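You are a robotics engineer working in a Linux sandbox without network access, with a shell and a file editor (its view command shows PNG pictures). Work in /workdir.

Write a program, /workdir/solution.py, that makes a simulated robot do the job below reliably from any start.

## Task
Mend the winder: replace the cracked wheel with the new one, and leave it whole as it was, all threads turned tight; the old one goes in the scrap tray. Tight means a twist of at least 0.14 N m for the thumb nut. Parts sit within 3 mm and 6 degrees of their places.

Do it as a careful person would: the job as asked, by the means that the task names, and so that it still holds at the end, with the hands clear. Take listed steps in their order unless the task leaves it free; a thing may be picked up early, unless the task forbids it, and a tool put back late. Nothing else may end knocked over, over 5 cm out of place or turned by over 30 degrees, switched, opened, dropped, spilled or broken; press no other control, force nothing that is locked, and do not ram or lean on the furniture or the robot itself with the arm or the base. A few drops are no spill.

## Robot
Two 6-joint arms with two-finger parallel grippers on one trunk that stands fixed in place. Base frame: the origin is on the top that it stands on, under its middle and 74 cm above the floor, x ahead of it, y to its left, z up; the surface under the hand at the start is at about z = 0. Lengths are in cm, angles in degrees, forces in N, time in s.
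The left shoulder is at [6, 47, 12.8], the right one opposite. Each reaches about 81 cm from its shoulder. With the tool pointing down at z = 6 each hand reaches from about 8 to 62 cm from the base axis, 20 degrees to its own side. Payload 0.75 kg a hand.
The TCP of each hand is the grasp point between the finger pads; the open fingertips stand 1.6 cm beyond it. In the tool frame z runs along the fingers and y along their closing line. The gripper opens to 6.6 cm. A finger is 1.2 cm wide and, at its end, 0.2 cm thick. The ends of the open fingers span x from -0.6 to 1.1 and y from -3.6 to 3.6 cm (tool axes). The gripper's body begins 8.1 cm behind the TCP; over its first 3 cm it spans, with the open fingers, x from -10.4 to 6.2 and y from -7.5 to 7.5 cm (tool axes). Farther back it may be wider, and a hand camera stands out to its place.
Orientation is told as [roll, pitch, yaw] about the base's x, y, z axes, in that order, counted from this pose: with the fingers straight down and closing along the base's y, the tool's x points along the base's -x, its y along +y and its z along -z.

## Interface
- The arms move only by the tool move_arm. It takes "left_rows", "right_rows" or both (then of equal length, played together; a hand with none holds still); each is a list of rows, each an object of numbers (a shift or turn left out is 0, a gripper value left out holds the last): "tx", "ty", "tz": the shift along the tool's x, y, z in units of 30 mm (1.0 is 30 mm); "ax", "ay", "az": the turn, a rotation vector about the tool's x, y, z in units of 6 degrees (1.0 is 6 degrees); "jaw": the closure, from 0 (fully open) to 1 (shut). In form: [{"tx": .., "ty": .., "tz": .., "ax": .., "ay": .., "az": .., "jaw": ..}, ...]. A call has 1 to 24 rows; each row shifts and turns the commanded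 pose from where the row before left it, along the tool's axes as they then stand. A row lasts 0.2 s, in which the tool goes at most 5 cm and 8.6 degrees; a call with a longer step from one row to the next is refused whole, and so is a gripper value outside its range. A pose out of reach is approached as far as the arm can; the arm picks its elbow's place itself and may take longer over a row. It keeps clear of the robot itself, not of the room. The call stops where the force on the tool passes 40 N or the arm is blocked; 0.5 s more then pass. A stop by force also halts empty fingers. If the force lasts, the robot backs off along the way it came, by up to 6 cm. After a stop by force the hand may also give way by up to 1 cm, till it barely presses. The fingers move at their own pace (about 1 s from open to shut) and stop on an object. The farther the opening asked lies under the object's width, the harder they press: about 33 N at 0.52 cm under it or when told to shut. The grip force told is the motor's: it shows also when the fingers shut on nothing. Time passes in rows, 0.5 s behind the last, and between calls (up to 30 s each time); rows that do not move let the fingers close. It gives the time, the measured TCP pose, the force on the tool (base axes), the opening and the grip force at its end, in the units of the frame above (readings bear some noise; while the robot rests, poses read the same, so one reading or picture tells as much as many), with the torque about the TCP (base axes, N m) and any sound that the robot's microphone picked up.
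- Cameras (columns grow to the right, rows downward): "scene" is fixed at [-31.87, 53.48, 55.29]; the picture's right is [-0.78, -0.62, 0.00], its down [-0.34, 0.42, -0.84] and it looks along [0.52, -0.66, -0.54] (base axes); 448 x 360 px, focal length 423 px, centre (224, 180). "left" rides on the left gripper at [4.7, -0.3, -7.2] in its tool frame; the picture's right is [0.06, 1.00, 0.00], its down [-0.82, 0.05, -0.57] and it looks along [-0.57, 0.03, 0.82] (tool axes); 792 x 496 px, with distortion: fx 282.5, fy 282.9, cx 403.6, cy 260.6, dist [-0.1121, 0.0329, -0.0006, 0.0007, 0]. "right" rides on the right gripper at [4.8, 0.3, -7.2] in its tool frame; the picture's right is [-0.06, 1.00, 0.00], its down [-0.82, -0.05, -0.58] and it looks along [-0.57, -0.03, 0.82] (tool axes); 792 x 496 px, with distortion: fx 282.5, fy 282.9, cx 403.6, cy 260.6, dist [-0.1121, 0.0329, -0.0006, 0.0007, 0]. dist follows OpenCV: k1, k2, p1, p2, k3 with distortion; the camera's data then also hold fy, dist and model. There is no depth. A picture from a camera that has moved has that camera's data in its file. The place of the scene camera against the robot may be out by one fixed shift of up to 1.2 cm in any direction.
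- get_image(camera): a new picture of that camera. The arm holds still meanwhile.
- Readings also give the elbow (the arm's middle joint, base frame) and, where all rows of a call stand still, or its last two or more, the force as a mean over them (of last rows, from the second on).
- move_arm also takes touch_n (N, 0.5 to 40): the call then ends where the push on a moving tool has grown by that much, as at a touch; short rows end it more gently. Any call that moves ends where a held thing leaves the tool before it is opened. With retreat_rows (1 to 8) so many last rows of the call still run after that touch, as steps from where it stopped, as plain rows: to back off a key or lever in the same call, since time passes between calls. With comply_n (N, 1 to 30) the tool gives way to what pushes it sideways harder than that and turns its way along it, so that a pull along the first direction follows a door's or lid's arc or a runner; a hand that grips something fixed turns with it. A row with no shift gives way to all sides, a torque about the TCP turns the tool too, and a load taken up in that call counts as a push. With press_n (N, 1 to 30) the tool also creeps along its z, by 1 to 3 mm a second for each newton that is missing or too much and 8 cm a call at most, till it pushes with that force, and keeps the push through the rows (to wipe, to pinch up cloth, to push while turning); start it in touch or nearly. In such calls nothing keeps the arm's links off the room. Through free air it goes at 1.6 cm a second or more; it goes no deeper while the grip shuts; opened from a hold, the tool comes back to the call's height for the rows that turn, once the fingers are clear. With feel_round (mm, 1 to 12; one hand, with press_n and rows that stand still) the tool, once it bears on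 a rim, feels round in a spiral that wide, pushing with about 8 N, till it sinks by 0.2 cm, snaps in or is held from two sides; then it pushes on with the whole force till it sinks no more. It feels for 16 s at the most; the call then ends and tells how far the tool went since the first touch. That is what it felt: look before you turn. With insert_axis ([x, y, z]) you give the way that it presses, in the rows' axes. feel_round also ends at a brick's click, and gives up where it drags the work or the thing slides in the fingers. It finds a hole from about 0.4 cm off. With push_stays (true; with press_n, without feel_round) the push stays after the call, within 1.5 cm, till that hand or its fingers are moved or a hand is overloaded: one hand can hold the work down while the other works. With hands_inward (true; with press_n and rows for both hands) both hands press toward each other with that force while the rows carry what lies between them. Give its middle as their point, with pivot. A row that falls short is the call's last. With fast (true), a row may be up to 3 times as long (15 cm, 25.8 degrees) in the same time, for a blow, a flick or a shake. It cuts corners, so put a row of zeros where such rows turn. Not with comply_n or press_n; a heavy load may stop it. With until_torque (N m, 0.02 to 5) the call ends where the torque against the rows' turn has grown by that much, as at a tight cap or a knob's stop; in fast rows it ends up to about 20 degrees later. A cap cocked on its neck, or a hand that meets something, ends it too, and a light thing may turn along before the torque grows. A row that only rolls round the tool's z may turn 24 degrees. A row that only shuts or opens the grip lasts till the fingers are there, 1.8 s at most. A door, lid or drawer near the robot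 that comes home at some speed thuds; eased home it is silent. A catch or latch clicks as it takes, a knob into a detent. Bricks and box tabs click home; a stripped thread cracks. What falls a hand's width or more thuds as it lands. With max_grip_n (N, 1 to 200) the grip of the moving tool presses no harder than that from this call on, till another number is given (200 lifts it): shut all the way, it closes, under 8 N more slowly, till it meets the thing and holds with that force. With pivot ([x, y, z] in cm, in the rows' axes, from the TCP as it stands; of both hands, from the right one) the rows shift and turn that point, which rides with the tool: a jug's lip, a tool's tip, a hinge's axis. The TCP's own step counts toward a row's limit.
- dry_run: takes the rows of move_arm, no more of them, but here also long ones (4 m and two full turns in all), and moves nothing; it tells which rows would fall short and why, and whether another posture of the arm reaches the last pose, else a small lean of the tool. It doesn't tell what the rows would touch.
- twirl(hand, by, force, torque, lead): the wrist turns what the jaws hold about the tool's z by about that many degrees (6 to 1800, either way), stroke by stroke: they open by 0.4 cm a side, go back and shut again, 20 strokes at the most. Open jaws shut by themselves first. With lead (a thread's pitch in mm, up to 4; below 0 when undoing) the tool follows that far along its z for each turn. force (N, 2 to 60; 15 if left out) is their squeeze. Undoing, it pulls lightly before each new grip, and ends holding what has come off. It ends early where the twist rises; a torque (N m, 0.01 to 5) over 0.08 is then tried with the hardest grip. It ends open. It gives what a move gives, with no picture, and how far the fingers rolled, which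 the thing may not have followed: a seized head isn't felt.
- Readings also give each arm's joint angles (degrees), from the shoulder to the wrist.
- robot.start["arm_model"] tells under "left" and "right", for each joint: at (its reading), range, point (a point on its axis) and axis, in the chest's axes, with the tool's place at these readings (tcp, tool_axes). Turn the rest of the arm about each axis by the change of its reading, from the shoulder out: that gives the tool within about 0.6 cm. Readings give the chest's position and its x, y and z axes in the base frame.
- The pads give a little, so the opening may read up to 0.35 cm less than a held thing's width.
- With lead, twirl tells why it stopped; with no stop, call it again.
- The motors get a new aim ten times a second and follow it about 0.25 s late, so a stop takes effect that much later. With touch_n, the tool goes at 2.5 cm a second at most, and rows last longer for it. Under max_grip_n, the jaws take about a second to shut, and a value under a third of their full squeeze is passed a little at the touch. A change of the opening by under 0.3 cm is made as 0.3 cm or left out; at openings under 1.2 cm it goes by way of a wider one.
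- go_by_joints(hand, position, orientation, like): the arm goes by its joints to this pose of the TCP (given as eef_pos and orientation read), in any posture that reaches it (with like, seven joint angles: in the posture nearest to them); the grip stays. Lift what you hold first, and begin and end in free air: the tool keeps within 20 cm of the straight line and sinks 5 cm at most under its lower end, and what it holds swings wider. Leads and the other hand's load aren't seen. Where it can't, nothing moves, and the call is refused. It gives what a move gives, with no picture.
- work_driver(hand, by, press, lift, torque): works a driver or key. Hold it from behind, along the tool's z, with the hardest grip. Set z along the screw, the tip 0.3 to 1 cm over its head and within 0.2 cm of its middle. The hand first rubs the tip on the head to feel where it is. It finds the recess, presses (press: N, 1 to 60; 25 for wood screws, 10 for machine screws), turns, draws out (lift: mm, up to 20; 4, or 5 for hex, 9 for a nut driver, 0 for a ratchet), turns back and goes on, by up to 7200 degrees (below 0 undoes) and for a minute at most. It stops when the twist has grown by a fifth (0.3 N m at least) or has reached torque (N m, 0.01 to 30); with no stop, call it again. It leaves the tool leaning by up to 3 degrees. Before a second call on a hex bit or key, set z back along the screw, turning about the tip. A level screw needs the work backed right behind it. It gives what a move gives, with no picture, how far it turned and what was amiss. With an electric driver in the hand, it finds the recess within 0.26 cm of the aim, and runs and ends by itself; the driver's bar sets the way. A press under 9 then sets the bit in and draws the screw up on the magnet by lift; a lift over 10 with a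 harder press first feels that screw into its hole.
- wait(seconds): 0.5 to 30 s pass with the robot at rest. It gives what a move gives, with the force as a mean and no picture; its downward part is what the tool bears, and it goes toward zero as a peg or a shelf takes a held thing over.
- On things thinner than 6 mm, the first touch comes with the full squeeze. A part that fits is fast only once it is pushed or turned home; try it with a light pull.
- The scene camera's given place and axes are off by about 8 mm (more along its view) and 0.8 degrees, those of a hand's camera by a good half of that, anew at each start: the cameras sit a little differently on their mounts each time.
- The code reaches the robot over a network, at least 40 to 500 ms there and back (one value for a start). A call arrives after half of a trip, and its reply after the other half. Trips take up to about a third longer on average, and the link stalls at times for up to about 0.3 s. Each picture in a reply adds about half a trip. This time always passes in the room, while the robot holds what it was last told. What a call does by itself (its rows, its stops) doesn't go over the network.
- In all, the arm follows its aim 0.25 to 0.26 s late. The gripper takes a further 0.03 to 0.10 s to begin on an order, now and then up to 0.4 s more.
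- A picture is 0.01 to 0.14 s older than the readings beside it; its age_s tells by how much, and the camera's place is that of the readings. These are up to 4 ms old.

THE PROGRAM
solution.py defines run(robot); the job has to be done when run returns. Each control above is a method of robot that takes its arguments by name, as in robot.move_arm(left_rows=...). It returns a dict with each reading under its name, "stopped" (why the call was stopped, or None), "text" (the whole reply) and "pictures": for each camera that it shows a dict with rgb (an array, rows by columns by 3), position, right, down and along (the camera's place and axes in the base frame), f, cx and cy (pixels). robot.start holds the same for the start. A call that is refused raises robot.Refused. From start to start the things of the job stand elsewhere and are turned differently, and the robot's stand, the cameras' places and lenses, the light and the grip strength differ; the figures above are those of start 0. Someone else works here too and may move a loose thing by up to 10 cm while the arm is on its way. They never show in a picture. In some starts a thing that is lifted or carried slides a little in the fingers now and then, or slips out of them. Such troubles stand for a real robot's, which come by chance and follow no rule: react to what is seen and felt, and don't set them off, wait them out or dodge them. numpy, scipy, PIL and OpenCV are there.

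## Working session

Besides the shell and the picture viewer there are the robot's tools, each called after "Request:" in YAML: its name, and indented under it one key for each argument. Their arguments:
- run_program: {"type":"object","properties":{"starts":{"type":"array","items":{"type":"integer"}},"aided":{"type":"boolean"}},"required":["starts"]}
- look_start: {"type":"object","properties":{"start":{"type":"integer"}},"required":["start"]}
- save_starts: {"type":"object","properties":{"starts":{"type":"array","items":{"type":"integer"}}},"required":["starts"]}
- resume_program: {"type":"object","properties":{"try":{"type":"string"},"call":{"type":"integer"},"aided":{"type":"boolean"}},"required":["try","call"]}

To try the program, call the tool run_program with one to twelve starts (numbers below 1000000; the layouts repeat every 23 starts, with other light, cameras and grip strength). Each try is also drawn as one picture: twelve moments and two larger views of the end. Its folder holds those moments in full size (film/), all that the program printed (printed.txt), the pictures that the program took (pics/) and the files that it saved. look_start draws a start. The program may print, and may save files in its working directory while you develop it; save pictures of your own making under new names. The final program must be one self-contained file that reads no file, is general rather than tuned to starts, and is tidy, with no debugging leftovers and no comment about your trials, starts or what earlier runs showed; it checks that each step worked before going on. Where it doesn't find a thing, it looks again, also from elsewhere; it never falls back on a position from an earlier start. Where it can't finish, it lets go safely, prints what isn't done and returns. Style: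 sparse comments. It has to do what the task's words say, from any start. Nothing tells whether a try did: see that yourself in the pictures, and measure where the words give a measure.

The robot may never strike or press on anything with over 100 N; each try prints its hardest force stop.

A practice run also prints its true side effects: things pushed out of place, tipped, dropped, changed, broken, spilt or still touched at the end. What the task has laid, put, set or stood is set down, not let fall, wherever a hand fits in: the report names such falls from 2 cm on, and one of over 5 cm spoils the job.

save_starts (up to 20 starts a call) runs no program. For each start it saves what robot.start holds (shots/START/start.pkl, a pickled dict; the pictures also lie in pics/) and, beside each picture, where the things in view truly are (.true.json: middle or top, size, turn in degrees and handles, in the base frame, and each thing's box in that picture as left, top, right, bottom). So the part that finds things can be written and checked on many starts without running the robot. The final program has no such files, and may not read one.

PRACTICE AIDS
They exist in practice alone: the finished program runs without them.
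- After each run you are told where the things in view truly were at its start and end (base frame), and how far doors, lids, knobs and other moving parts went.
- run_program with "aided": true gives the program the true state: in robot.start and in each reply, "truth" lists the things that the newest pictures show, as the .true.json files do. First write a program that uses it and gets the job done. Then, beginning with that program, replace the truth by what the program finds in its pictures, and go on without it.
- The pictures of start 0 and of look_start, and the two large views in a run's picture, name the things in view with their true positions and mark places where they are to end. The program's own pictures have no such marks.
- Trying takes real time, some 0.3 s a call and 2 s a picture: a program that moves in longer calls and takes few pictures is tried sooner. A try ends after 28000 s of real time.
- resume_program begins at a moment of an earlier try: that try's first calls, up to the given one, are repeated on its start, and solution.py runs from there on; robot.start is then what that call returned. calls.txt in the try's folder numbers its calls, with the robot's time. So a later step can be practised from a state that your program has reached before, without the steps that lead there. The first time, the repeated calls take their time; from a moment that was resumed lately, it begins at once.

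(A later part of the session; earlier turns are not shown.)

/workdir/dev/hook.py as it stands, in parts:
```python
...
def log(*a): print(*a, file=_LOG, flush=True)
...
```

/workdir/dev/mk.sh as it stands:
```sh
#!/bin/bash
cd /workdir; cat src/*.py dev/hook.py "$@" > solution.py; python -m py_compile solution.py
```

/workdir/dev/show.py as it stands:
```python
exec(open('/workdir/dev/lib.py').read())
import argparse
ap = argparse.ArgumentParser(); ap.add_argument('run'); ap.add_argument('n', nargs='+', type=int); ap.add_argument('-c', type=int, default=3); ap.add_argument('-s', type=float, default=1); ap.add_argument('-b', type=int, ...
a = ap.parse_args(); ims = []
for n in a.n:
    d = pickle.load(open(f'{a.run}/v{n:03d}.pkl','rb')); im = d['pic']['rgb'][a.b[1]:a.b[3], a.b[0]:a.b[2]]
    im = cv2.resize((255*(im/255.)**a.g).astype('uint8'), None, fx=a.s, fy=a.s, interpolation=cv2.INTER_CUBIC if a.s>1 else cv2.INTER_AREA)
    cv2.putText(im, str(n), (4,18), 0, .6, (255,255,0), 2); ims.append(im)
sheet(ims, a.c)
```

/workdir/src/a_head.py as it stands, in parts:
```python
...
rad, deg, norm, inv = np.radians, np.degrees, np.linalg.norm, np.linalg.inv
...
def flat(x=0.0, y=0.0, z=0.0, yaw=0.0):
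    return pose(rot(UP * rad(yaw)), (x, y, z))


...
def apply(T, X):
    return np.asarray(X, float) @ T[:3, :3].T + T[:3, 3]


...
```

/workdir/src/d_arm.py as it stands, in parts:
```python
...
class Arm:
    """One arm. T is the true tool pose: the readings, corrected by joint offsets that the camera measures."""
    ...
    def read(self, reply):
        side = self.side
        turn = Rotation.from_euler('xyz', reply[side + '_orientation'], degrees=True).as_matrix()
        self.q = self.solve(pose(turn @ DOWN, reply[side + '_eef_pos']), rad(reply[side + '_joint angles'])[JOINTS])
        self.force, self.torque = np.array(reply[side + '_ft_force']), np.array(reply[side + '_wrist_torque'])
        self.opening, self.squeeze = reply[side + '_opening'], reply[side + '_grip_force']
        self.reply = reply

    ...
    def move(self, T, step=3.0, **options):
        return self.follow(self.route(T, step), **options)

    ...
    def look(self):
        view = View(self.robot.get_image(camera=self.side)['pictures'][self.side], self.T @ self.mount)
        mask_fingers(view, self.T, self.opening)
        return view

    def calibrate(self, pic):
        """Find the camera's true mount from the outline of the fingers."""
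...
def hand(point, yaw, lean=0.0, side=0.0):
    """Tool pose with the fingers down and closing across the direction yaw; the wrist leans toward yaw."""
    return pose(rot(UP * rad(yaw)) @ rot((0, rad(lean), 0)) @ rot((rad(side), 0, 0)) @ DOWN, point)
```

View /workdir/pics/m.png

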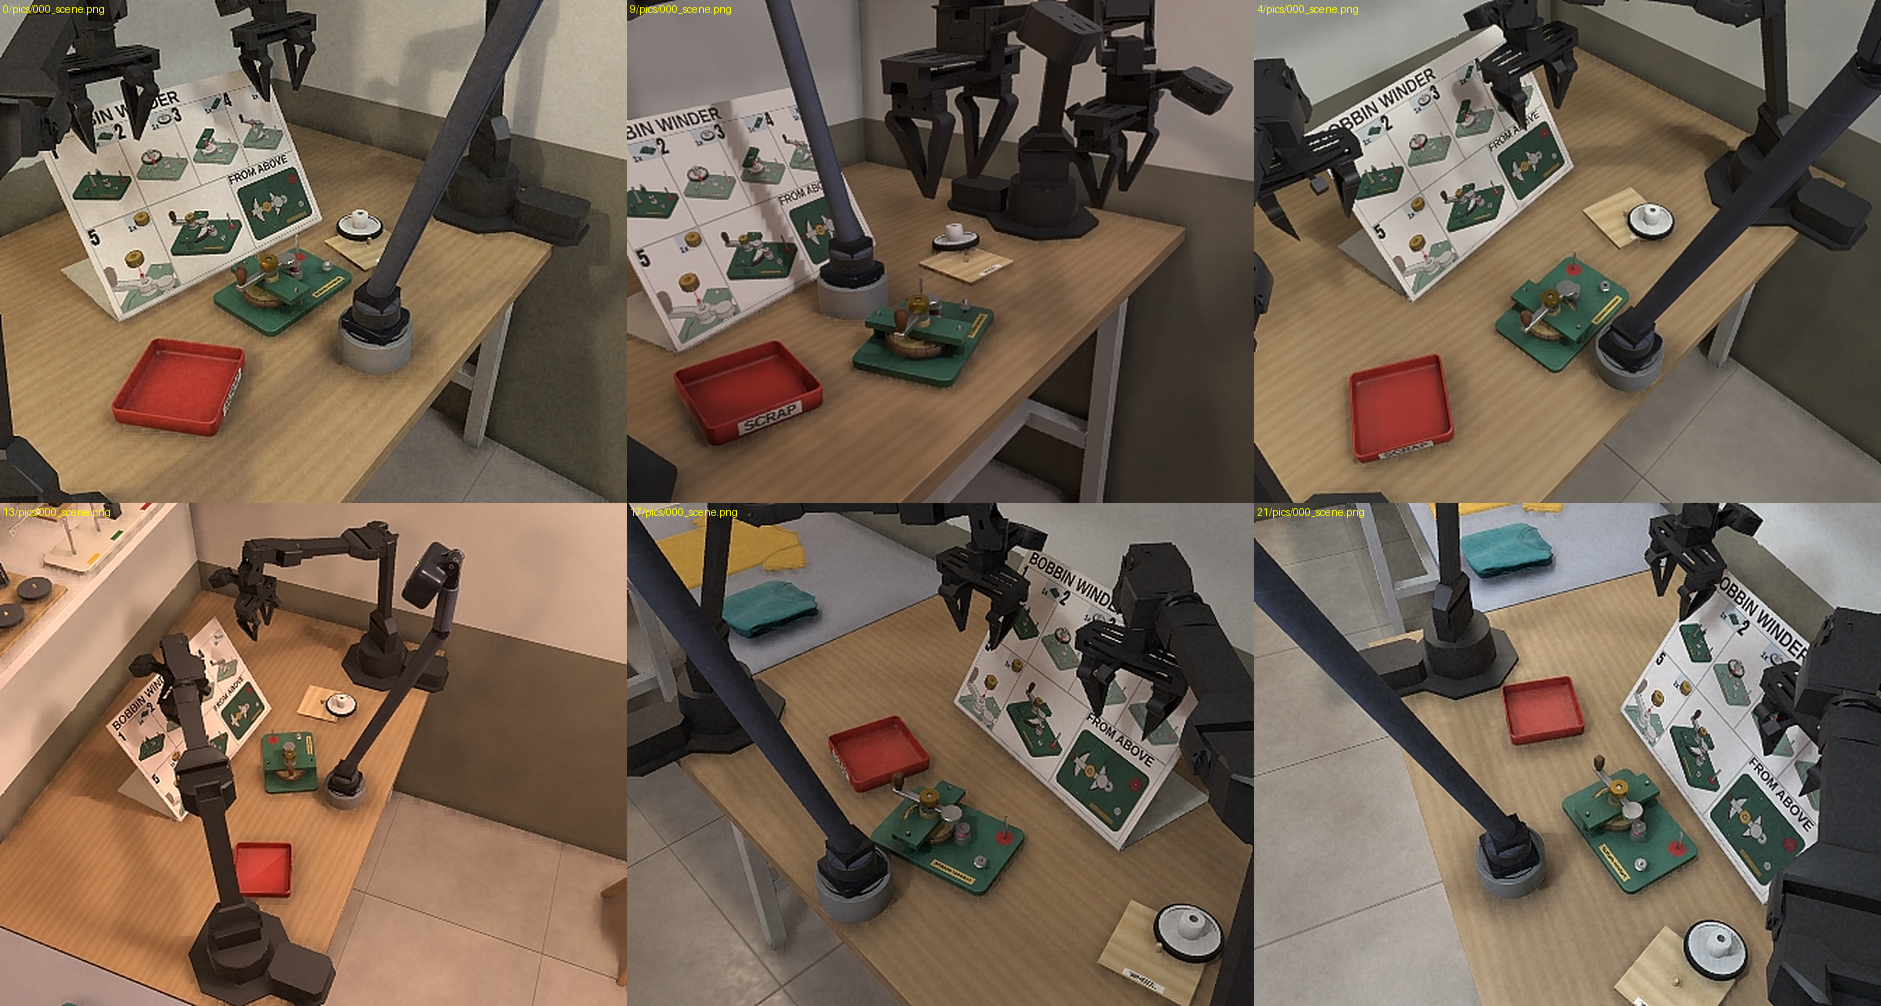

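```bash
cd /workdir; cat > dev/lay3.py <<'E'
exec(open('/workdir/dev/lib.py').read())
import json
def truths(st):
    out = {}
    for f in glob.glob(f'/workdir/shots/{st}/pics/*.true.json'):
        j = json.load(open(f)); j = j if isinstance(j, list) else j.get('things', j)
        for t in j:
            if 'centre' in t: out[t['name']] = t
    return out
if __name__ == '__main__':
  for st in range(23):
    t = truths(st); L = t.get('winder leaflet')
    if not L: print(st, 'no leaflet'); continue
    F = inv(flat(*L['centre'][:2], 0, L['yaw']))
    row = []
    for name, z in (('thumb nut', 16.4), ('thumb nut', 13.3), ('new wheel', 12), ('scrap tray', 12.4)):
        p = apply(F, t[name]['centre']); half = 9.65 * (1 - z / 26.5)
        row.append(np.hypot(max(abs(p[0]) - 21, 0), abs(p[1]) - half))
    print(st, L['centre'][:2], L['yaw'], np.round(row, 1), 'axle to foot', round(abs(apply(F, t['thumb nut']['centre'])[1]) - 9.65, 1))
E
python dev/lay3.py
```

```text
0 [39.1, -4.1] -97.0 [17.4 16.3 12.4 22.2] axle to foot 11.5
1 [39.0, -0.7] -93.0 [20.2 19.1 14.  20. ] axle to foot 14.2
2 [42.8, -3.5] -90.0 [19.7 18.6 24.9 20.8] axle to foot 13.7
3 [46.3, -6.7] -82.0 [21.6 20.5 27.9 18.3] axle to foot 15.6
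4 [43.4, -4.6] -85.0 [26.1 25.  24.7 22.1] axle to foot 20.2
5 [39.0, -2.5] -88.0 [17.8 16.7 15.4 20.4] axle to foot 11.8
6 [45.2, -8.7] -96.0 [18.2 17.  13.9 29.2] axle to foot 12.2
7 [43.9, -4.0] -100.0 [23.4 22.2 23.1 20.8] axle to foot 17.4
8 [40.8, 2.6] -93.0 [17.7 16.6 20.2 28. ] axle to foot 11.7
9 no leaflet
10 [46.0, 0.2] -84.0 [28.1 27.  30.5 16.9] axle to foot 22.1
11 [40.0, -5.6] -96.0 [22.  20.9 20.2 22.5] axle to foot 16.1
12 [46.1, 0.0] -92.0 [18.  16.8 19.5 27.6] axle to foot 12.0
13 [40.2, 0.2] -97.0 [21.3 20.1 22.9 28.6] axle to foot 15.3
14 [45.0, -0.5] -79.0 [17.9 16.8 23.7 21.8] axle to foot 11.9
15 [42.7, -4.2] -94.0 [21.9 20.8 13.5 24. ] axle to foot 16.0
16 [44.4, -8.0] -94.0 [24.4 23.2 11.6 26.2] axle to foot 18.4
17 [44.5, -0.2] -99.0 [26.2 25.1 16.8 22.9] axle to foot 20.2
18 [43.9, -3.2] -89.0 [24.5 23.4 19.9 18. ] axle to foot 18.5
19 [40.8, 5.3] -84.0 [19.4 18.3 20.9 22.9] axle to foot 13.4
20 [40.8, -2.2] -81.0 [21.9 20.8 26.5 20.7] axle to foot 15.9
21 [38.9, 2.1] -87.0 [17.2 16.1 14.4 18.1] axle to foot 11.2
22 [46.0, -2.0] -98.0 [27.1 25.9 14.3 28.7] axle to foot 21.1
```

```bash
cd /workdir; cat > dev/s1.py <<'E'
def run(robot):
    L, R = Arm(robot, 'left'), Arm(robot, 'right')
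    for a in (L, R): log(a.calibrate(robot.start['pictures'][a.side]))
    for a in (L, R):
        a.move(hand((26, 34 * a.sign, 25), 0, 0), 4.5); a.look()
    for a in (L, R):
        s = a.sign
        a.move(hand((20, 20 * s, 25), 0, 22), 4.5); a.look()
        a.move(hand((22, 4 * s, 24), 0, 5), 4.5); a.look()
        a.move(hand((21, 16 * s, 24), -80 * s, 10), 4.5); a.look()
        a.move(hand((26, 34 * s, 25), 0, 0), 4.5)
E
dev/mk.sh dev/s1.py
```

```text
(no output)
```

Request:
run_program:
  starts: [0,1,2,3,4,5,6,7,8,9,10,11]
  aided: true

```text
start 0: the program ran to its end; ended at 33 s after 18 calls; force stops 0; side effects: none; picture: runs/017_start0/film.png
truly, at the start (base frame, cm): bobbin winder middle [18.2, -2.5, 3.8], turned -94.0 degrees; new wheel middle [18.9, -24.2, 2.5], turned -16.0 degrees; bearing bridge middle [18.4, 0.5, 4.1], turned -94.0 degrees; crank middle [18.4, 1.1, 7.2], turned -94.0 degrees; thumb nut middle [18.4, 0.5, 7.0], turned -94.0 degrees; cracked wheel middle [18.4, 0.5, 3.5], turned -94.0 degrees; scrap tray top [14.7, 21.3, 0.4], turned -63.0 degrees; winder leaflet middle [39.1, -4.1, 13.3], turned -97.0 degrees; spare wheel board middle [14.9, -21.3, 1.0], turned -106.0 degrees; scrap tray middle [14.7, 21.3, 1.3], turned -63.0 degrees
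truly, at the end (base frame, cm): bobbin winder middle [18.2, -2.5, 3.8], turned -94.0 degrees; new wheel middle [18.9, -24.2, 2.5], turned -16.0 degrees; bearing bridge middle [18.4, 0.5, 4.1], turned -94.0 degrees; crank middle [18.4, 1.1, 7.2], turned -94.0 degrees; thumb nut middle [18.4, 0.5, 7.0], turned -94.0 degrees; cracked wheel middle [18.4, 0.5, 3.5], turned -94.0 degrees; scrap tray top [14.7, 21.3, 0.4], turned -63.0 degrees; spare wheel board middle [14.9, -21.3, 1.0], turned -106.0 degrees; scrap tray middle [14.7, 21.3, 1.3], turned -63.0 degrees; winder leaflet middle [39.1, -4.1, 13.3], turned -97.0 degrees

start 1: the program ran to its end; ended at 26 s after 18 calls; force stops 0; side effects: none; picture: runs/017_start1/film.png
truly, at the start (base frame, cm): bobbin winder middle [14.8, 2.6, 3.8], turned -101.0 degrees; new wheel middle [18.9, -15.8, 2.5], turned 39.0 degrees; bearing bridge middle [15.4, 5.5, 4.1], turned -101.0 degrees; crank middle [15.5, 6.0, 7.2], turned -101.0 degrees; thumb nut middle [15.4, 5.5, 7.0], turned -101.0 degrees; cracked wheel middle [15.4, 5.5, 3.5], turned -101.0 degrees; scrap tray top [15.4, 24.7, 0.4], turned -91.0 degrees; winder leaflet middle [39.0, -0.7, 13.3], turned -93.0 degrees; scrap tray middle [15.4, 24.7, 1.3], turned -91.0 degrees; spare wheel board middle [13.1, -19.2, 1.0], turned -99.0 degrees
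truly, at the end (base frame, cm): bobbin winder middle [14.8, 2.6, 3.8], turned -101.0 degrees; new wheel middle [18.9, -15.8, 2.5], turned 39.0 degrees; bearing bridge middle [15.4, 5.5, 4.1], turned -101.0 degrees; crank middle [15.5, 6.0, 7.2], turned -101.0 degrees; thumb nut middle [15.4, 5.5, 7.0], turned -101.0 degrees; cracked wheel middle [15.4, 5.5, 3.5], turned -101.0 degrees; scrap tray top [15.4, 24.7, 0.4], turned -91.0 degrees; scrap tray middle [15.4, 24.7, 1.3], turned -91.0 degrees; spare wheel board middle [13.1, -19.2, 1.0], turned -99.0 degrees; winder leaflet middle [39.0, -0.7, 13.3], turned -93.0 degrees

start 2: the program ran to its end; ended at 25 s after 18 calls; force stops 0; side effects: none; picture: runs/017_start2/film.png
truly, at the start (base frame, cm): bobbin winder middle [18.5, -1.8, 3.8], turned -108.0 degrees; new wheel middle [13.3, -30.4, 2.5], turned 159.0 degrees; bearing bridge middle [19.4, 1.1, 4.1], turned -108.0 degrees; crank middle [19.6, 1.6, 7.2], turned -108.0 degrees; thumb nut middle [19.4, 1.1, 7.0], turned -108.0 degrees; cracked wheel middle [19.4, 1.1, 3.5], turned -108.0 degrees; scrap tray top [17.1, 20.5, 0.4], turned -106.0 degrees; winder leaflet middle [42.8, -3.5, 13.3], turned -90.0 degrees; scrap tray middle [17.1, 20.5, 1.3], turned -106.0 degrees; spare wheel board middle [18.5, -31.2, 1.0], turned -106.0 degrees
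truly, at the end (base frame, cm): bobbin winder middle [18.5, -1.8, 3.8], turned -108.0 degrees; new wheel middle [13.3, -30.4, 2.5], turned 159.0 degrees; bearing bridge middle [19.4, 1.1, 4.1], turned -108.0 degrees; crank middle [19.6, 1.6, 7.2], turned -108.0 degrees; thumb nut middle [19.4, 1.1, 7.0], turned -108.0 degrees; cracked wheel middle [19.4, 1.1, 3.5], turned -108.0 degrees; scrap tray top [17.1, 20.5, 0.4], turned -106.0 degrees; spare wheel board middle [18.5, -31.2, 1.0], turned -106.0 degrees; scrap tray middle [17.1, 20.5, 1.3], turned -106.0 degrees; winder leaflet middle [42.8, -3.5, 13.3], turned -90.0 degrees

start 3: the program ran to its end; ended at 24 s after 18 calls; force stops 0; side effects: none; picture: runs/017_start3/film.png
truly, at the start (base frame, cm): bobbin winder middle [17.9, -1.6, 3.8], turned -126.0 degrees; new wheel middle [16.5, -33.0, 2.4], turned -142.0 degrees; bearing bridge middle [19.7, 0.8, 4.1], turned -126.0 degrees; crank middle [20.0, 1.2, 7.2], turned -126.0 degrees; thumb nut middle [19.7, 0.8, 7.0], turned -126.0 degrees; cracked wheel middle [19.7, 0.8, 3.5], turned -126.0 degrees; scrap tray top [21.9, 21.5, 0.4], turned -116.0 degrees; scrap tray middle [21.9, 21.5, 1.3], turned -116.0 degrees; winder leaflet middle [46.3, -6.7, 13.3], turned -82.0 degrees; spare wheel board middle [20.1, -26.0, 1.0], turned -75.0 degrees
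truly, at the end (base frame, cm): bobbin winder middle [17.9, -1.6, 3.8], turned -126.0 degrees; new wheel middle [16.5, -33.0, 2.4], turned -142.0 degrees; bearing bridge middle [19.7, 0.8, 4.1], turned -126.0 degrees; crank middle [20.0, 1.2, 7.2], turned -126.0 degrees; thumb nut middle [19.7, 0.8, 7.0], turned -126.0 degrees; cracked wheel middle [19.7, 0.8, 3.5], turned -126.0 degrees; scrap tray top [21.9, 21.5, 0.4], turned -116.0 degrees; spare wheel board middle [20.1, -26.0, 1.0], turned -75.0 degrees; scrap tray middle [21.9, 21.5, 1.3], turned -116.0 degrees; winder leaflet middle [46.3, -6.7, 13.3], turned -82.0 degrees

start 4: the program ran to its end; ended at 27 s after 18 calls; force stops 0; side effects: none; picture: runs/017_start4/film.png
truly, at the start (base frame, cm): bobbin winder middle [13.0, 0.2, 3.8], turned -86.0 degrees; new wheel middle [15.0, -24.4, 2.5], turned 163.0 degrees; bearing bridge middle [12.8, 3.2, 4.1], turned -86.0 degrees; crank middle [12.8, 3.7, 7.2], turned -86.0 degrees; thumb nut middle [12.8, 3.2, 7.0], turned -86.0 degrees; cracked wheel middle [12.8, 3.2, 3.5], turned -86.0 degrees; scrap tray top [17.9, 27.9, 0.4], turned -121.0 degrees; winder leaflet middle [43.4, -4.6, 13.3], turned -85.0 degrees; scrap tray middle [17.9, 27.9, 1.3], turned -121.0 degrees; spare wheel board middle [19.5, -22.8, 1.0], turned -102.0 degrees
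truly, at the end (base frame, cm): bobbin winder middle [13.0, 0.2, 3.8], turned -86.0 degrees; new wheel middle [15.0, -24.4, 2.5], turned 163.0 degrees; bearing bridge middle [12.8, 3.2, 4.1], turned -86.0 degrees; crank middle [12.8, 3.7, 7.2], turned -86.0 degrees; thumb nut middle [12.8, 3.2, 7.0], turned -86.0 degrees; cracked wheel middle [12.8, 3.2, 3.5], turned -86.0 degrees; scrap tray top [17.9, 27.9, 0.4], turned -121.0 degrees; scrap tray middle [17.9, 27.9, 1.3], turned -121.0 degrees; spare wheel board middle [19.5, -22.8, 1.0], turned -102.0 degrees; winder leaflet middle [43.4, -4.6, 13.3], turned -85.0 degrees

start 5: the program ran to its end; ended at 29 s after 18 calls; force stops 0; side effects: none; picture: runs/017_start5/film.png
truly, at the start (base frame, cm): bobbin winder middle [17.5, 3.0, 3.8], turned -85.0 degrees; new wheel middle [19.1, -24.7, 2.5], turned -63.0 degrees; bearing bridge middle [17.2, 6.0, 4.1], turned -85.0 degrees; crank middle [17.2, 6.5, 7.2], turned -85.0 degrees; thumb nut middle [17.2, 6.0, 7.0], turned -85.0 degrees; cracked wheel middle [17.2, 6.0, 3.5], turned -85.0 degrees; scrap tray top [14.1, 25.7, 0.4], turned -108.0 degrees; winder leaflet middle [39.0, -2.5, 13.3], turned -88.0 degrees; spare wheel board middle [15.7, -18.8, 1.0], turned -103.0 degrees; scrap tray middle [14.1, 25.7, 1.3], turned -108.0 degrees
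truly, at the end (base frame, cm): bobbin winder middle [17.5, 3.0, 3.8], turned -85.0 degrees; new wheel middle [19.1, -24.7, 2.5], turned -63.0 degrees; bearing bridge middle [17.2, 6.0, 4.1], turned -85.0 degrees; crank middle [17.2, 6.5, 7.2], turned -85.0 degrees; thumb nut middle [17.2, 6.0, 7.0], turned -85.0 degrees; cracked wheel middle [17.2, 6.0, 3.5], turned -85.0 degrees; scrap tray top [14.1, 25.7, 0.4], turned -108.0 degrees; scrap tray middle [14.1, 25.7, 1.3], turned -108.0 degrees; spare wheel board middle [15.7, -18.8, 1.0], turned -103.0 degrees; winder leaflet middle [39.0, -2.5, 13.3], turned -88.0 degrees

start 6: the program ran to its end; ended at 32 s after 18 calls; force stops 0; side effects: none; picture: runs/017_start6/film.png
truly, at the start (base frame, cm): bobbin winder middle [23.2, -7.3, 3.8], turned -100.0 degrees; new wheel middle [23.9, -28.9, 2.5], turned 33.0 degrees; bearing bridge middle [23.7, -4.3, 4.1], turned -100.0 degrees; crank middle [23.8, -3.8, 7.2], turned -100.0 degrees; thumb nut middle [23.7, -4.3, 7.0], turned -100.0 degrees; cracked wheel middle [23.7, -4.3, 3.5], turned -100.0 degrees; scrap tray top [13.1, 14.5, 0.4], turned -107.0 degrees; winder leaflet middle [45.2, -8.7, 13.3], turned -96.0 degrees; spare wheel board middle [19.5, -30.3, 1.0], turned -95.0 degrees; scrap tray middle [13.1, 14.5, 1.3], turned -107.0 degrees
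truly, at the end (base frame, cm): bobbin winder middle [23.2, -7.3, 3.8], turned -100.0 degrees; new wheel middle [23.9, -28.9, 2.5], turned 33.0 degrees; bearing bridge middle [23.7, -4.3, 4.1], turned -100.0 degrees; crank middle [23.8, -3.8, 7.2], turned -100.0 degrees; thumb nut middle [23.7, -4.3, 7.0], turned -100.0 degrees; cracked wheel middle [23.7, -4.3, 3.5], turned -100.0 degrees; scrap tray top [13.1, 14.5, 0.4], turned -107.0 degrees; spare wheel board middle [19.5, -30.3, 1.0], turned -95.0 degrees; scrap tray middle [13.1, 14.5, 1.3], turned -107.0 degrees; winder leaflet middle [45.2, -8.7, 13.3], turned -96.0 degrees

start 7: the program ran to its end; ended at 28 s after 18 calls; force stops 0; side effects: none; picture: runs/017_start7/film.png
truly, at the start (base frame, cm): bobbin winder middle [17.1, -8.1, 3.8], turned -72.0 degrees; new wheel middle [14.5, -34.2, 2.4], turned 77.0 degrees; bearing bridge middle [16.2, -5.3, 4.1], turned -72.0 degrees; crank middle [16.1, -4.8, 7.2], turned -72.0 degrees; thumb nut middle [16.2, -5.3, 7.0], turned -72.0 degrees; cracked wheel middle [16.2, -5.3, 3.5], turned -72.0 degrees; scrap tray top [21.1, 16.1, 0.4], turned -106.0 degrees; winder leaflet middle [43.9, -4.0, 13.3], turned -100.0 degrees; scrap tray middle [21.1, 16.1, 1.3], turned -106.0 degrees; spare wheel board middle [21.5, -28.8, 1.0], turned -95.0 degrees
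truly, at the end (base frame, cm): bobbin winder middle [17.1, -8.1, 3.8], turned -72.0 degrees; new wheel middle [14.5, -34.2, 2.4], turned 77.0 degrees; bearing bridge middle [16.2, -5.3, 4.1], turned -72.0 degrees; crank middle [16.1, -4.8, 7.2], turned -72.0 degrees; thumb nut middle [16.2, -5.3, 7.0], turned -72.0 degrees; cracked wheel middle [16.2, -5.3, 3.5], turned -72.0 degrees; scrap tray top [21.1, 16.1, 0.4], turned -106.0 degrees; spare wheel board middle [21.5, -28.8, 1.0], turned -95.0 degrees; scrap tray middle [21.1, 16.1, 1.3], turned -106.0 degrees; winder leaflet middle [43.9, -4.0, 13.3], turned -100.0 degrees

start 8: the program ran to its end; ended at 23 s after 18 calls; force stops 0; side effects: none; picture: runs/017_start8/film.png
truly, at the start (base frame, cm): bobbin winder middle [19.2, -1.9, 3.8], turned -92.0 degrees; new wheel middle [16.8, -27.9, 2.5], turned 121.0 degrees; bearing bridge middle [19.3, 1.1, 4.1], turned -92.0 degrees; crank middle [19.3, 1.6, 7.2], turned -92.0 degrees; thumb nut middle [19.3, 1.1, 7.0], turned -92.0 degrees; cracked wheel middle [19.3, 1.1, 3.5], turned -92.0 degrees; scrap tray top [8.6, 21.7, 0.4], turned -95.0 degrees; winder leaflet middle [40.8, 2.6, 13.3], turned -93.0 degrees; spare wheel board middle [17.1, -21.8, 1.0], turned -64.0 degrees; scrap tray middle [8.6, 21.7, 1.3], turned -95.0 degrees
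truly, at the end (base frame, cm): bobbin winder middle [19.2, -1.9, 3.8], turned -92.0 degrees; new wheel middle [16.8, -27.9, 2.5], turned 121.0 degrees; bearing bridge middle [19.3, 1.1, 4.1], turned -92.0 degrees; crank middle [19.3, 1.6, 7.2], turned -92.0 degrees; thumb nut middle [19.3, 1.1, 7.0], turned -92.0 degrees; cracked wheel middle [19.3, 1.1, 3.5], turned -92.0 degrees; scrap tray top [8.6, 21.7, 0.4], turned -95.0 degrees; spare wheel board middle [17.1, -21.8, 1.0], turned -64.0 degrees; scrap tray middle [8.6, 21.7, 1.3], turned -95.0 degrees; winder leaflet middle [40.8, 2.6, 13.3], turned -93.0 degrees

start 9: the program ran to its end; ended at 23 s after 18 calls; force stops 0; side effects: none; picture: runs/017_start9/film.png
truly, at the start (base frame, cm): bobbin winder middle [15.2, -2.6, 3.8], turned 105.0 degrees; new wheel middle [0.2, 26.0, 2.4], turned -1.0 degrees; bearing bridge middle [16.0, -5.5, 4.1], turned 105.0 degrees; crank middle [16.1, -6.0, 7.2], turned 105.0 degrees; thumb nut middle [16.0, -5.5, 7.0], turned 105.0 degrees; cracked wheel middle [16.0, -5.5, 3.5], turned 105.0 degrees; scrap tray top [6.1, -24.5, 0.4], turned 71.0 degrees; spare wheel board middle [6.0, 20.8, 1.0], turned 84.0 degrees; scrap tray middle [6.1, -24.5, 1.3], turned 71.0 degrees
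truly, at the end (base frame, cm): bobbin winder middle [15.2, -2.6, 3.8], turned 105.0 degrees; new wheel middle [0.2, 26.0, 2.4], turned -1.0 degrees; bearing bridge middle [16.0, -5.5, 4.1], turned 105.0 degrees; crank middle [16.1, -6.0, 7.2], turned 105.0 degrees; thumb nut middle [16.0, -5.5, 7.0], turned 105.0 degrees; cracked wheel middle [16.0, -5.5, 3.5], turned 105.0 degrees; scrap tray top [6.1, -24.5, 0.4], turned 71.0 degrees; scrap tray middle [6.1, -24.5, 1.3], turned 71.0 degrees; spare wheel board middle [6.0, 20.8, 1.0], turned 84.0 degrees

start 10: the program ran to its end; ended at 24 s after 18 calls; force stops 0; side effects: none; picture: runs/017_start10/film.png
truly, at the start (base frame, cm): bobbin winder middle [14.3, -0.4, 3.8], turned -80.0 degrees; new wheel middle [13.2, -28.0, 2.4], turned -59.0 degrees; bearing bridge middle [13.8, 2.5, 4.1], turned -80.0 degrees; crank middle [13.7, 3.0, 7.2], turned -80.0 degrees; thumb nut middle [13.8, 2.5, 7.0], turned -80.0 degrees; cracked wheel middle [13.8, 2.5, 3.5], turned -80.0 degrees; scrap tray top [21.8, 20.5, 0.4], turned -93.0 degrees; winder leaflet middle [46.0, 0.2, 13.3], turned -84.0 degrees; scrap tray middle [21.8, 20.5, 1.3], turned -93.0 degrees; spare wheel board middle [20.2, -30.9, 1.0], turned -81.0 degrees
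truly, at the end (base frame, cm): bobbin winder middle [14.3, -0.4, 3.8], turned -80.0 degrees; new wheel middle [13.2, -28.0, 2.4], turned -59.0 degrees; bearing bridge middle [13.8, 2.5, 4.1], turned -80.0 degrees; crank middle [13.7, 3.0, 7.2], turned -80.0 degrees; thumb nut middle [13.8, 2.5, 7.0], turned -80.0 degrees; cracked wheel middle [13.8, 2.5, 3.5], turned -80.0 degrees; scrap tray top [21.8, 20.5, 0.4], turned -93.0 degrees; spare wheel board middle [20.2, -30.9, 1.0], turned -81.0 degrees; scrap tray middle [21.8, 20.5, 1.3], turned -93.0 degrees; winder leaflet middle [46.0, 0.2, 13.3], turned -84.0 degrees

start 11: the program ran to its end; ended at 28 s after 18 calls; force stops 0; side effects: none; picture: runs/017_start11/film.png
truly, at the start (base frame, cm): bobbin winder middle [15.3, 0.5, 3.8], turned -86.0 degrees; new wheel middle [12.8, -21.0, 2.2], turned -130.0 degrees; bearing bridge middle [15.1, 3.5, 4.1], turned -86.0 degrees; crank middle [15.0, 4.0, 7.2], turned -86.0 degrees; thumb nut middle [15.1, 3.5, 7.0], turned -86.0 degrees; cracked wheel middle [15.1, 3.5, 3.5], turned -86.0 degrees; scrap tray top [16.4, 24.6, 0.4], turned -69.0 degrees; winder leaflet middle [40.0, -5.6, 13.3], turned -96.0 degrees; scrap tray middle [16.4, 24.6, 1.3], turned -69.0 degrees; spare wheel board middle [18.5, -27.4, 1.0], turned -121.0 degrees
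truly, at the end (base frame, cm): bobbin winder middle [15.3, 0.5, 3.8], turned -86.0 degrees; new wheel middle [12.8, -21.0, 2.2], turned -130.0 degrees; bearing bridge middle [15.1, 3.5, 4.1], turned -86.0 degrees; crank middle [15.0, 4.0, 7.2], turned -86.0 degrees; thumb nut middle [15.1, 3.5, 7.0], turned -86.0 degrees; cracked wheel middle [15.1, 3.5, 3.5], turned -86.0 degrees; scrap tray top [16.4, 24.6, 0.4], turned -69.0 degrees; spare wheel board middle [18.5, -27.4, 1.0], turned -121.0 degrees; scrap tray middle [16.4, 24.6, 1.3], turned -69.0 degrees; winder leaflet middle [40.0, -5.6, 13.3], turned -96.0 degrees
```

Request:
run_program:
  starts: [12,13,14,15,16,17,18,19,20,21,22,32]
  aided: true

```text
start 12: the program ran to its end; ended at 22 s after 18 calls; force stops 0; side effects: none; picture: runs/018_start12/film.png
truly, at the start (base frame, cm): bobbin winder middle [23.7, -3.9, 3.8], turned -105.0 degrees; new wheel middle [21.2, -25.5, 2.5], turned 72.0 degrees; bearing bridge middle [24.4, -1.0, 4.1], turned -105.0 degrees; crank middle [24.6, -0.5, 7.2], turned -105.0 degrees; thumb nut middle [24.4, -1.0, 7.0], turned -105.0 degrees; cracked wheel middle [24.4, -1.0, 3.5], turned -105.0 degrees; scrap tray top [13.9, 17.1, 0.4], turned -69.0 degrees; winder leaflet middle [46.1, 0.0, 13.3], turned -92.0 degrees; spare wheel board middle [23.0, -30.5, 1.0], turned -105.0 degrees; scrap tray middle [13.9, 17.1, 1.3], turned -69.0 degrees
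truly, at the end (base frame, cm): bobbin winder middle [23.7, -3.9, 3.8], turned -105.0 degrees; new wheel middle [21.2, -25.5, 2.5], turned 72.0 degrees; bearing bridge middle [24.4, -1.0, 4.1], turned -105.0 degrees; crank middle [24.6, -0.5, 7.2], turned -105.0 degrees; thumb nut middle [24.4, -1.0, 7.0], turned -105.0 degrees; cracked wheel middle [24.4, -1.0, 3.5], turned -105.0 degrees; scrap tray top [13.9, 17.1, 0.4], turned -69.0 degrees; spare wheel board middle [23.0, -30.5, 1.0], turned -105.0 degrees; scrap tray middle [13.9, 17.1, 1.3], turned -69.0 degrees; winder leaflet middle [46.1, 0.0, 13.3], turned -92.0 degrees

start 13: the program ran to its end; ended at 31 s after 18 calls; force stops 0; side effects: none; picture: runs/018_start13/film.png
truly, at the start (base frame, cm): bobbin winder middle [16.2, -3.8, 3.8], turned -64.0 degrees; new wheel middle [10.5, -26.7, 2.5], turned 148.0 degrees; bearing bridge middle [14.9, -1.1, 4.1], turned -64.0 degrees; crank middle [14.6, -0.7, 7.2], turned -64.0 degrees; thumb nut middle [14.9, -1.1, 7.0], turned -64.0 degrees; cracked wheel middle [14.9, -1.1, 3.5], turned -64.0 degrees; scrap tray top [9.7, 27.5, 0.4], turned -70.0 degrees; winder leaflet middle [40.2, 0.2, 13.3], turned -97.0 degrees; spare wheel board middle [15.7, -26.2, 1.0], turned -87.0 degrees; scrap tray middle [9.7, 27.5, 1.3], turned -70.0 degrees
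truly, at the end (base frame, cm): bobbin winder middle [16.2, -3.8, 3.8], turned -64.0 degrees; new wheel middle [10.5, -26.7, 2.5], turned 148.0 degrees; bearing bridge middle [14.9, -1.1, 4.1], turned -64.0 degrees; crank middle [14.6, -0.7, 7.2], turned -64.0 degrees; thumb nut middle [14.9, -1.1, 7.0], turned -64.0 degrees; cracked wheel middle [14.9, -1.1, 3.5], turned -64.0 degrees; scrap tray top [9.7, 27.5, 0.4], turned -70.0 degrees; spare wheel board middle [15.7, -26.2, 1.0], turned -87.0 degrees; scrap tray middle [9.7, 27.5, 1.3], turned -70.0 degrees; winder leaflet middle [40.2, 0.2, 13.3], turned -97.0 degrees

start 14: the program ran to its end; ended at 24 s after 18 calls; force stops 0; side effects: none; picture: runs/018_start14/film.png
truly, at the start (base frame, cm): bobbin winder middle [21.7, 4.4, 3.8], turned -86.0 degrees; new wheel middle [18.6, -16.7, 2.4], turned 118.0 degrees; bearing bridge middle [21.5, 7.4, 4.1], turned -86.0 degrees; crank middle [21.4, 7.9, 7.2], turned -86.0 degrees; thumb nut middle [21.5, 7.4, 7.0], turned -86.0 degrees; cracked wheel middle [21.5, 7.4, 3.5], turned -86.0 degrees; scrap tray top [15.0, 25.0, 0.4], turned -61.0 degrees; winder leaflet middle [45.0, -0.5, 13.3], turned -79.0 degrees; scrap tray middle [15.0, 25.0, 1.3], turned -61.0 degrees; spare wheel board middle [17.1, -23.2, 1.0], turned -109.0 degrees
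truly, at the end (base frame, cm): bobbin winder middle [21.7, 4.4, 3.8], turned -86.0 degrees; new wheel middle [18.6, -16.7, 2.4], turned 118.0 degrees; bearing bridge middle [21.5, 7.4, 4.1], turned -86.0 degrees; crank middle [21.4, 7.9, 7.2], turned -86.0 degrees; thumb nut middle [21.5, 7.4, 7.0], turned -86.0 degrees; cracked wheel middle [21.5, 7.4, 3.5], turned -86.0 degrees; scrap tray top [15.0, 25.0, 0.4], turned -61.0 degrees; spare wheel board middle [17.1, -23.2, 1.0], turned -109.0 degrees; scrap tray middle [15.0, 25.0, 1.3], turned -61.0 degrees; winder leaflet middle [45.0, -0.5, 13.3], turned -79.0 degrees

start 15: the program ran to its end; ended at 27 s after 18 calls; force stops 0; side effects: none; picture: runs/018_start15/film.png
truly, at the start (base frame, cm): bobbin winder middle [18.5, -7.0, 3.8], turned -58.0 degrees; new wheel middle [25.6, -33.5, 1.7], turned 24.0 degrees; bearing bridge middle [17.0, -4.4, 4.1], turned -58.0 degrees; crank middle [16.7, -4.0, 7.2], turned -58.0 degrees; thumb nut middle [17.0, -4.4, 7.0], turned -58.0 degrees; cracked wheel middle [17.0, -4.4, 3.5], turned -58.0 degrees; scrap tray top [15.7, 22.8, 0.4], turned -69.0 degrees; winder leaflet middle [42.7, -4.2, 13.3], turned -94.0 degrees; scrap tray middle [15.7, 22.8, 1.3], turned -69.0 degrees; spare wheel board middle [14.1, -28.4, 1.0], turned -78.0 degrees
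truly, at the end (base frame, cm): bobbin winder middle [18.5, -7.0, 3.8], turned -58.0 degrees; new wheel middle [25.6, -33.5, 1.7], turned 24.0 degrees; bearing bridge middle [17.0, -4.4, 4.1], turned -58.0 degrees; crank middle [16.7, -4.0, 7.2], turned -58.0 degrees; thumb nut middle [17.0, -4.4, 7.0], turned -58.0 degrees; cracked wheel middle [17.0, -4.4, 3.5], turned -58.0 degrees; scrap tray top [15.7, 22.8, 0.4], turned -69.0 degrees; spare wheel board middle [14.1, -28.4, 1.0], turned -78.0 degrees; scrap tray middle [15.7, 22.8, 1.3], turned -69.0 degrees; winder leaflet middle [42.7, -4.2, 13.3], turned -94.0 degrees; folded teal t-shirt middle [30.6, 72.6, 3.0], turned -89.0 degrees

start 16: the program ran to its end; ended at 30 s after 18 calls; force stops 0; side effects: none; picture: runs/018_start16/film.png
truly, at the start (base frame, cm): bobbin winder middle [16.6, -5.0, 3.8], turned -92.0 degrees; new wheel middle [26.2, -27.0, 2.4], turned 34.0 degrees; bearing bridge middle [16.7, -2.0, 4.1], turned -92.0 degrees; crank middle [16.7, -1.5, 7.2], turned -92.0 degrees; thumb nut middle [16.7, -2.0, 7.0], turned -92.0 degrees; cracked wheel middle [16.7, -2.0, 3.5], turned -92.0 degrees; scrap tray top [16.1, 22.2, 0.4], turned -125.0 degrees; winder leaflet middle [44.4, -8.0, 13.3], turned -94.0 degrees; spare wheel board middle [20.2, -25.3, 1.0], turned -100.0 degrees; scrap tray middle [16.1, 22.2, 1.3], turned -125.0 degrees
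truly, at the end (base frame, cm): bobbin winder middle [16.6, -5.0, 3.8], turned -92.0 degrees; new wheel middle [26.2, -27.0, 2.4], turned 34.0 degrees; bearing bridge middle [16.7, -2.0, 4.1], turned -92.0 degrees; crank middle [16.7, -1.5, 7.2], turned -92.0 degrees; thumb nut middle [16.7, -2.0, 7.0], turned -92.0 degrees; cracked wheel middle [16.7, -2.0, 3.5], turned -92.0 degrees; scrap tray top [16.1, 22.2, 0.4], turned -125.0 degrees; spare wheel board middle [20.2, -25.3, 1.0], turned -100.0 degrees; scrap tray middle [16.1, 22.2, 1.3], turned -125.0 degrees; winder leaflet middle [44.4, -8.0, 13.3], turned -94.0 degrees; folded teal t-shirt middle [30.6, 72.6, 3.0], turned -89.0 degrees

start 17: the program ran to its end; ended at 25 s after 18 calls; force stops 0; side effects: none; picture: runs/018_start17/film.png
truly, at the start (base frame, cm): bobbin winder middle [15.3, -1.5, 3.8], turned -75.0 degrees; new wheel middle [26.4, -33.9, 2.5], turned -132.0 degrees; bearing bridge middle [14.5, 1.4, 4.1], turned -75.0 degrees; crank middle [14.4, 1.9, 7.2], turned -75.0 degrees; thumb nut middle [14.5, 1.4, 7.0], turned -75.0 degrees; cracked wheel middle [14.5, 1.4, 3.5], turned -75.0 degrees; scrap tray top [19.2, 19.4, 0.4], turned -105.0 degrees; winder leaflet middle [44.5, -0.2, 13.3], turned -99.0 degrees; scrap tray middle [19.2, 19.4, 1.3], turned -105.0 degrees; spare wheel board middle [21.8, -32.7, 1.0], turned -75.0 degrees
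truly, at the end (base frame, cm): bobbin winder middle [15.3, -1.5, 3.8], turned -75.0 degrees; new wheel middle [26.4, -33.9, 2.5], turned -132.0 degrees; bearing bridge middle [14.5, 1.4, 4.1], turned -75.0 degrees; crank middle [14.4, 1.9, 7.2], turned -75.0 degrees; thumb nut middle [14.5, 1.4, 7.0], turned -75.0 degrees; cracked wheel middle [14.5, 1.4, 3.5], turned -75.0 degrees; scrap tray top [19.2, 19.4, 0.4], turned -105.0 degrees; spare wheel board middle [21.8, -32.7, 1.0], turned -75.0 degrees; scrap tray middle [19.2, 19.4, 1.3], turned -105.0 degrees; winder leaflet middle [44.5, -0.2, 13.3], turned -99.0 degrees; folded teal t-shirt middle [30.6, 72.6, 3.0], turned -89.0 degrees

start 18: the program ran to its end; ended at 26 s after 18 calls; force stops 0; side effects: none; picture: runs/018_start18/film.png
truly, at the start (base frame, cm): bobbin winder middle [17.9, -3.2, 3.8], turned -41.0 degrees; new wheel middle [19.3, -27.1, 2.5], turned -50.0 degrees; bearing bridge middle [15.7, -1.2, 4.1], turned -41.0 degrees; crank middle [15.3, -0.8, 7.2], turned -41.0 degrees; thumb nut middle [15.7, -1.2, 7.0], turned -41.0 degrees; cracked wheel middle [15.7, -1.2, 3.5], turned -41.0 degrees; scrap tray top [20.4, 18.7, 0.4], turned -82.0 degrees; winder leaflet middle [43.9, -3.2, 13.3], turned -89.0 degrees; spare wheel board middle [23.8, -23.8, 1.0], turned -64.0 degrees; scrap tray middle [20.4, 18.7, 1.3], turned -82.0 degrees
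truly, at the end (base frame, cm): bobbin winder middle [17.9, -3.2, 3.8], turned -41.0 degrees; new wheel middle [19.3, -27.1, 2.5], turned -50.0 degrees; bearing bridge middle [15.7, -1.2, 4.1], turned -41.0 degrees; crank middle [15.3, -0.8, 7.2], turned -41.0 degrees; thumb nut middle [15.7, -1.2, 7.0], turned -41.0 degrees; cracked wheel middle [15.7, -1.2, 3.5], turned -41.0 degrees; scrap tray top [20.4, 18.7, 0.4], turned -82.0 degrees; spare wheel board middle [23.8, -23.8, 1.0], turned -64.0 degrees; scrap tray middle [20.4, 18.7, 1.3], turned -82.0 degrees; winder leaflet middle [43.9, -3.2, 13.3], turned -89.0 degrees

start 19: the program ran to its end; ended at 28 s after 18 calls; force stops 0; side effects: none; picture: runs/018_start19/film.png
truly, at the start (base frame, cm): bobbin winder middle [18.8, -4.2, 3.8], turned -80.0 degrees; new wheel middle [19.9, -27.0, 2.5], turned -56.0 degrees; bearing bridge middle [18.3, -1.3, 4.1], turned -80.0 degrees; crank middle [18.2, -0.8, 7.2], turned -80.0 degrees; thumb nut middle [18.3, -1.3, 7.0], turned -80.0 degrees; cracked wheel middle [18.3, -1.3, 3.5], turned -80.0 degrees; scrap tray top [11.5, 15.8, 0.4], turned -91.0 degrees; winder leaflet middle [40.8, 5.3, 13.3], turned -84.0 degrees; spare wheel board middle [15.5, -25.3, 1.0], turned -70.0 degrees; scrap tray middle [11.5, 15.8, 1.3], turned -91.0 degrees
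truly, at the end (base frame, cm): bobbin winder middle [18.8, -4.2, 3.8], turned -80.0 degrees; new wheel middle [19.9, -27.0, 2.5], turned -56.0 degrees; bearing bridge middle [18.3, -1.3, 4.1], turned -80.0 degrees; crank middle [18.2, -0.8, 7.2], turned -80.0 degrees; thumb nut middle [18.3, -1.3, 7.0], turned -80.0 degrees; cracked wheel middle [18.3, -1.3, 3.5], turned -80.0 degrees; scrap tray top [11.5, 15.8, 0.4], turned -91.0 degrees; spare wheel board middle [15.5, -25.3, 1.0], turned -70.0 degrees; scrap tray middle [11.5, 15.8, 1.3], turned -91.0 degrees; winder leaflet middle [40.8, 5.3, 13.3], turned -84.0 degrees

start 20: the program ran to its end; ended at 23 s after 18 calls; force stops 0; side effects: none; picture: runs/018_start20/film.png
truly, at the start (base frame, cm): bobbin winder middle [15.7, -3.1, 3.8], turned -68.0 degrees; new wheel middle [13.7, -31.9, 2.5], turned 44.0 degrees; bearing bridge middle [14.6, -0.3, 4.1], turned -68.0 degrees; crank middle [14.4, 0.1, 7.2], turned -68.0 degrees; thumb nut middle [14.6, -0.3, 7.0], turned -68.0 degrees; cracked wheel middle [14.6, -0.3, 3.5], turned -68.0 degrees; scrap tray top [12.3, 22.4, 0.4], turned -108.0 degrees; winder leaflet middle [40.8, -2.2, 13.3], turned -81.0 degrees; spare wheel board middle [17.2, -25.7, 1.0], turned -72.0 degrees; scrap tray middle [12.3, 22.4, 1.3], turned -108.0 degrees
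truly, at the end (base frame, cm): bobbin winder middle [15.7, -3.1, 3.8], turned -68.0 degrees; new wheel middle [13.7, -31.9, 2.5], turned 44.0 degrees; bearing bridge middle [14.6, -0.3, 4.1], turned -68.0 degrees; crank middle [14.4, 0.1, 7.2], turned -68.0 degrees; thumb nut middle [14.6, -0.3, 7.0], turned -68.0 degrees; cracked wheel middle [14.6, -0.3, 3.5], turned -68.0 degrees; scrap tray top [12.3, 22.4, 0.4], turned -108.0 degrees; spare wheel board middle [17.2, -25.7, 1.0], turned -72.0 degrees; scrap tray middle [12.3, 22.4, 1.3], turned -108.0 degrees; winder leaflet middle [40.8, -2.2, 13.3], turned -81.0 degrees

start 21: the program ran to its end; ended at 23 s after 18 calls; force stops 0; side effects: none; picture: runs/018_start21/film.png
truly, at the start (base frame, cm): bobbin winder middle [18.5, -0.7, 3.8], turned -81.0 degrees; new wheel middle [20.7, -22.4, 2.3], turned -164.0 degrees; bearing bridge middle [18.0, 2.3, 4.1], turned -81.0 degrees; crank middle [17.9, 2.8, 7.2], turned -81.0 degrees; thumb nut middle [18.0, 2.3, 7.0], turned -81.0 degrees; cracked wheel middle [18.0, 2.3, 3.5], turned -81.0 degrees; scrap tray top [15.1, 27.2, 0.4], turned -101.0 degrees; winder leaflet middle [38.9, 2.1, 13.3], turned -87.0 degrees; scrap tray middle [15.1, 27.2, 1.3], turned -101.0 degrees; spare wheel board middle [13.7, -24.3, 1.0], turned -64.0 degrees
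truly, at the end (base frame, cm): bobbin winder middle [18.5, -0.7, 3.8], turned -81.0 degrees; new wheel middle [20.7, -22.4, 2.3], turned -164.0 degrees; bearing bridge middle [18.0, 2.3, 4.1], turned -81.0 degrees; crank middle [17.9, 2.8, 7.2], turned -81.0 degrees; thumb nut middle [18.0, 2.3, 7.0], turned -81.0 degrees; cracked wheel middle [18.0, 2.3, 3.5], turned -81.0 degrees; scrap tray top [15.1, 27.2, 0.4], turned -101.0 degrees; scrap tray middle [15.1, 27.2, 1.3], turned -101.0 degrees; spare wheel board middle [13.7, -24.3, 1.0], turned -64.0 degrees; winder leaflet middle [38.9, 2.1, 13.3], turned -87.0 degrees

start 22: the program ran to its end; ended at 25 s after 18 calls; force stops 0; side effects: none; picture: runs/018_start22/film.png
truly, at the start (base frame, cm): bobbin winder middle [16.6, -4.2, 3.8], turned -58.0 degrees; new wheel middle [24.6, -27.5, 2.5], turned -15.0 degrees; bearing bridge middle [15.0, -1.7, 4.1], turned -58.0 degrees; crank middle [14.7, -1.2, 7.2], turned -58.0 degrees; thumb nut middle [15.0, -1.7, 7.0], turned -58.0 degrees; cracked wheel middle [15.0, -1.7, 3.5], turned -58.0 degrees; scrap tray top [14.5, 16.8, 0.4], turned -83.0 degrees; winder leaflet middle [46.0, -2.0, 13.3], turned -98.0 degrees; spare wheel board middle [19.8, -26.0, 1.0], turned -102.0 degrees; scrap tray middle [14.5, 16.8, 1.3], turned -83.0 degrees
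truly, at the end (base frame, cm): bobbin winder middle [16.6, -4.2, 3.8], turned -58.0 degrees; new wheel middle [24.6, -27.5, 2.5], turned -15.0 degrees; bearing bridge middle [15.0, -1.7, 4.1], turned -58.0 degrees; crank middle [14.7, -1.2, 7.2], turned -58.0 degrees; thumb nut middle [15.0, -1.7, 7.0], turned -58.0 degrees; cracked wheel middle [15.0, -1.7, 3.5], turned -58.0 degrees; scrap tray top [14.5, 16.8, 0.4], turned -83.0 degrees; spare wheel board middle [19.8, -26.0, 1.0], turned -102.0 degrees; scrap tray middle [14.5, 16.8, 1.3], turned -83.0 degrees; winder leaflet middle [46.0, -2.0, 13.3], turned -98.0 degrees

start 32: the program ran to its end; ended at 22 s after 18 calls; force stops 0; side effects: none; picture: runs/018_start32/film.png
truly, at the start (base frame, cm): bobbin winder middle [15.2, -2.6, 3.8], turned 105.0 degrees; new wheel middle [0.2, 26.0, 2.4], turned -1.0 degrees; bearing bridge middle [16.0, -5.5, 4.1], turned 105.0 degrees; crank middle [16.1, -6.0, 7.2], turned 105.0 degrees; thumb nut middle [16.0, -5.5, 7.0], turned 105.0 degrees; cracked wheel middle [16.0, -5.5, 3.5], turned 105.0 degrees; scrap tray top [6.1, -24.5, 0.4], turned 71.0 degrees; scrap tray middle [6.1, -24.5, 1.3], turned 71.0 degrees; spare wheel board middle [6.0, 20.8, 1.0], turned 84.0 degrees
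truly, at the end (base frame, cm): bobbin winder middle [15.2, -2.6, 3.8], turned 105.0 degrees; new wheel middle [0.2, 26.0, 2.4], turned -1.0 degrees; bearing bridge middle [16.0, -5.5, 4.1], turned 105.0 degrees; crank middle [16.1, -6.0, 7.2], turned 105.0 degrees; thumb nut middle [16.0, -5.5, 7.0], turned 105.0 degrees; cracked wheel middle [16.0, -5.5, 3.5], turned 105.0 degrees; scrap tray top [6.1, -24.5, 0.4], turned 71.0 degrees; scrap tray middle [6.1, -24.5, 1.3], turned 71.0 degrees; spare wheel board middle [6.0, 20.8, 1.0], turned 84.0 degrees
```

```bash
cd /workdir
python dev/show.py runs/017_start0 1 2 3 4 5 6 7 8 -c 4 -s .6; cp pics/m.png pics/m1.png;  python dev/show.py runs/017_start9 1 2 3 4 5 6 7 8 -c 4 -s .6; python -c "
from PIL import Image; import numpy as np
Image.fromarray(np.vstack([np.array(Image.open('/workdir/pics/'+f)) for f in ('m1.png','m.png')])).save('/workdir/pics/m.png')"
```

```text
(no output)
```

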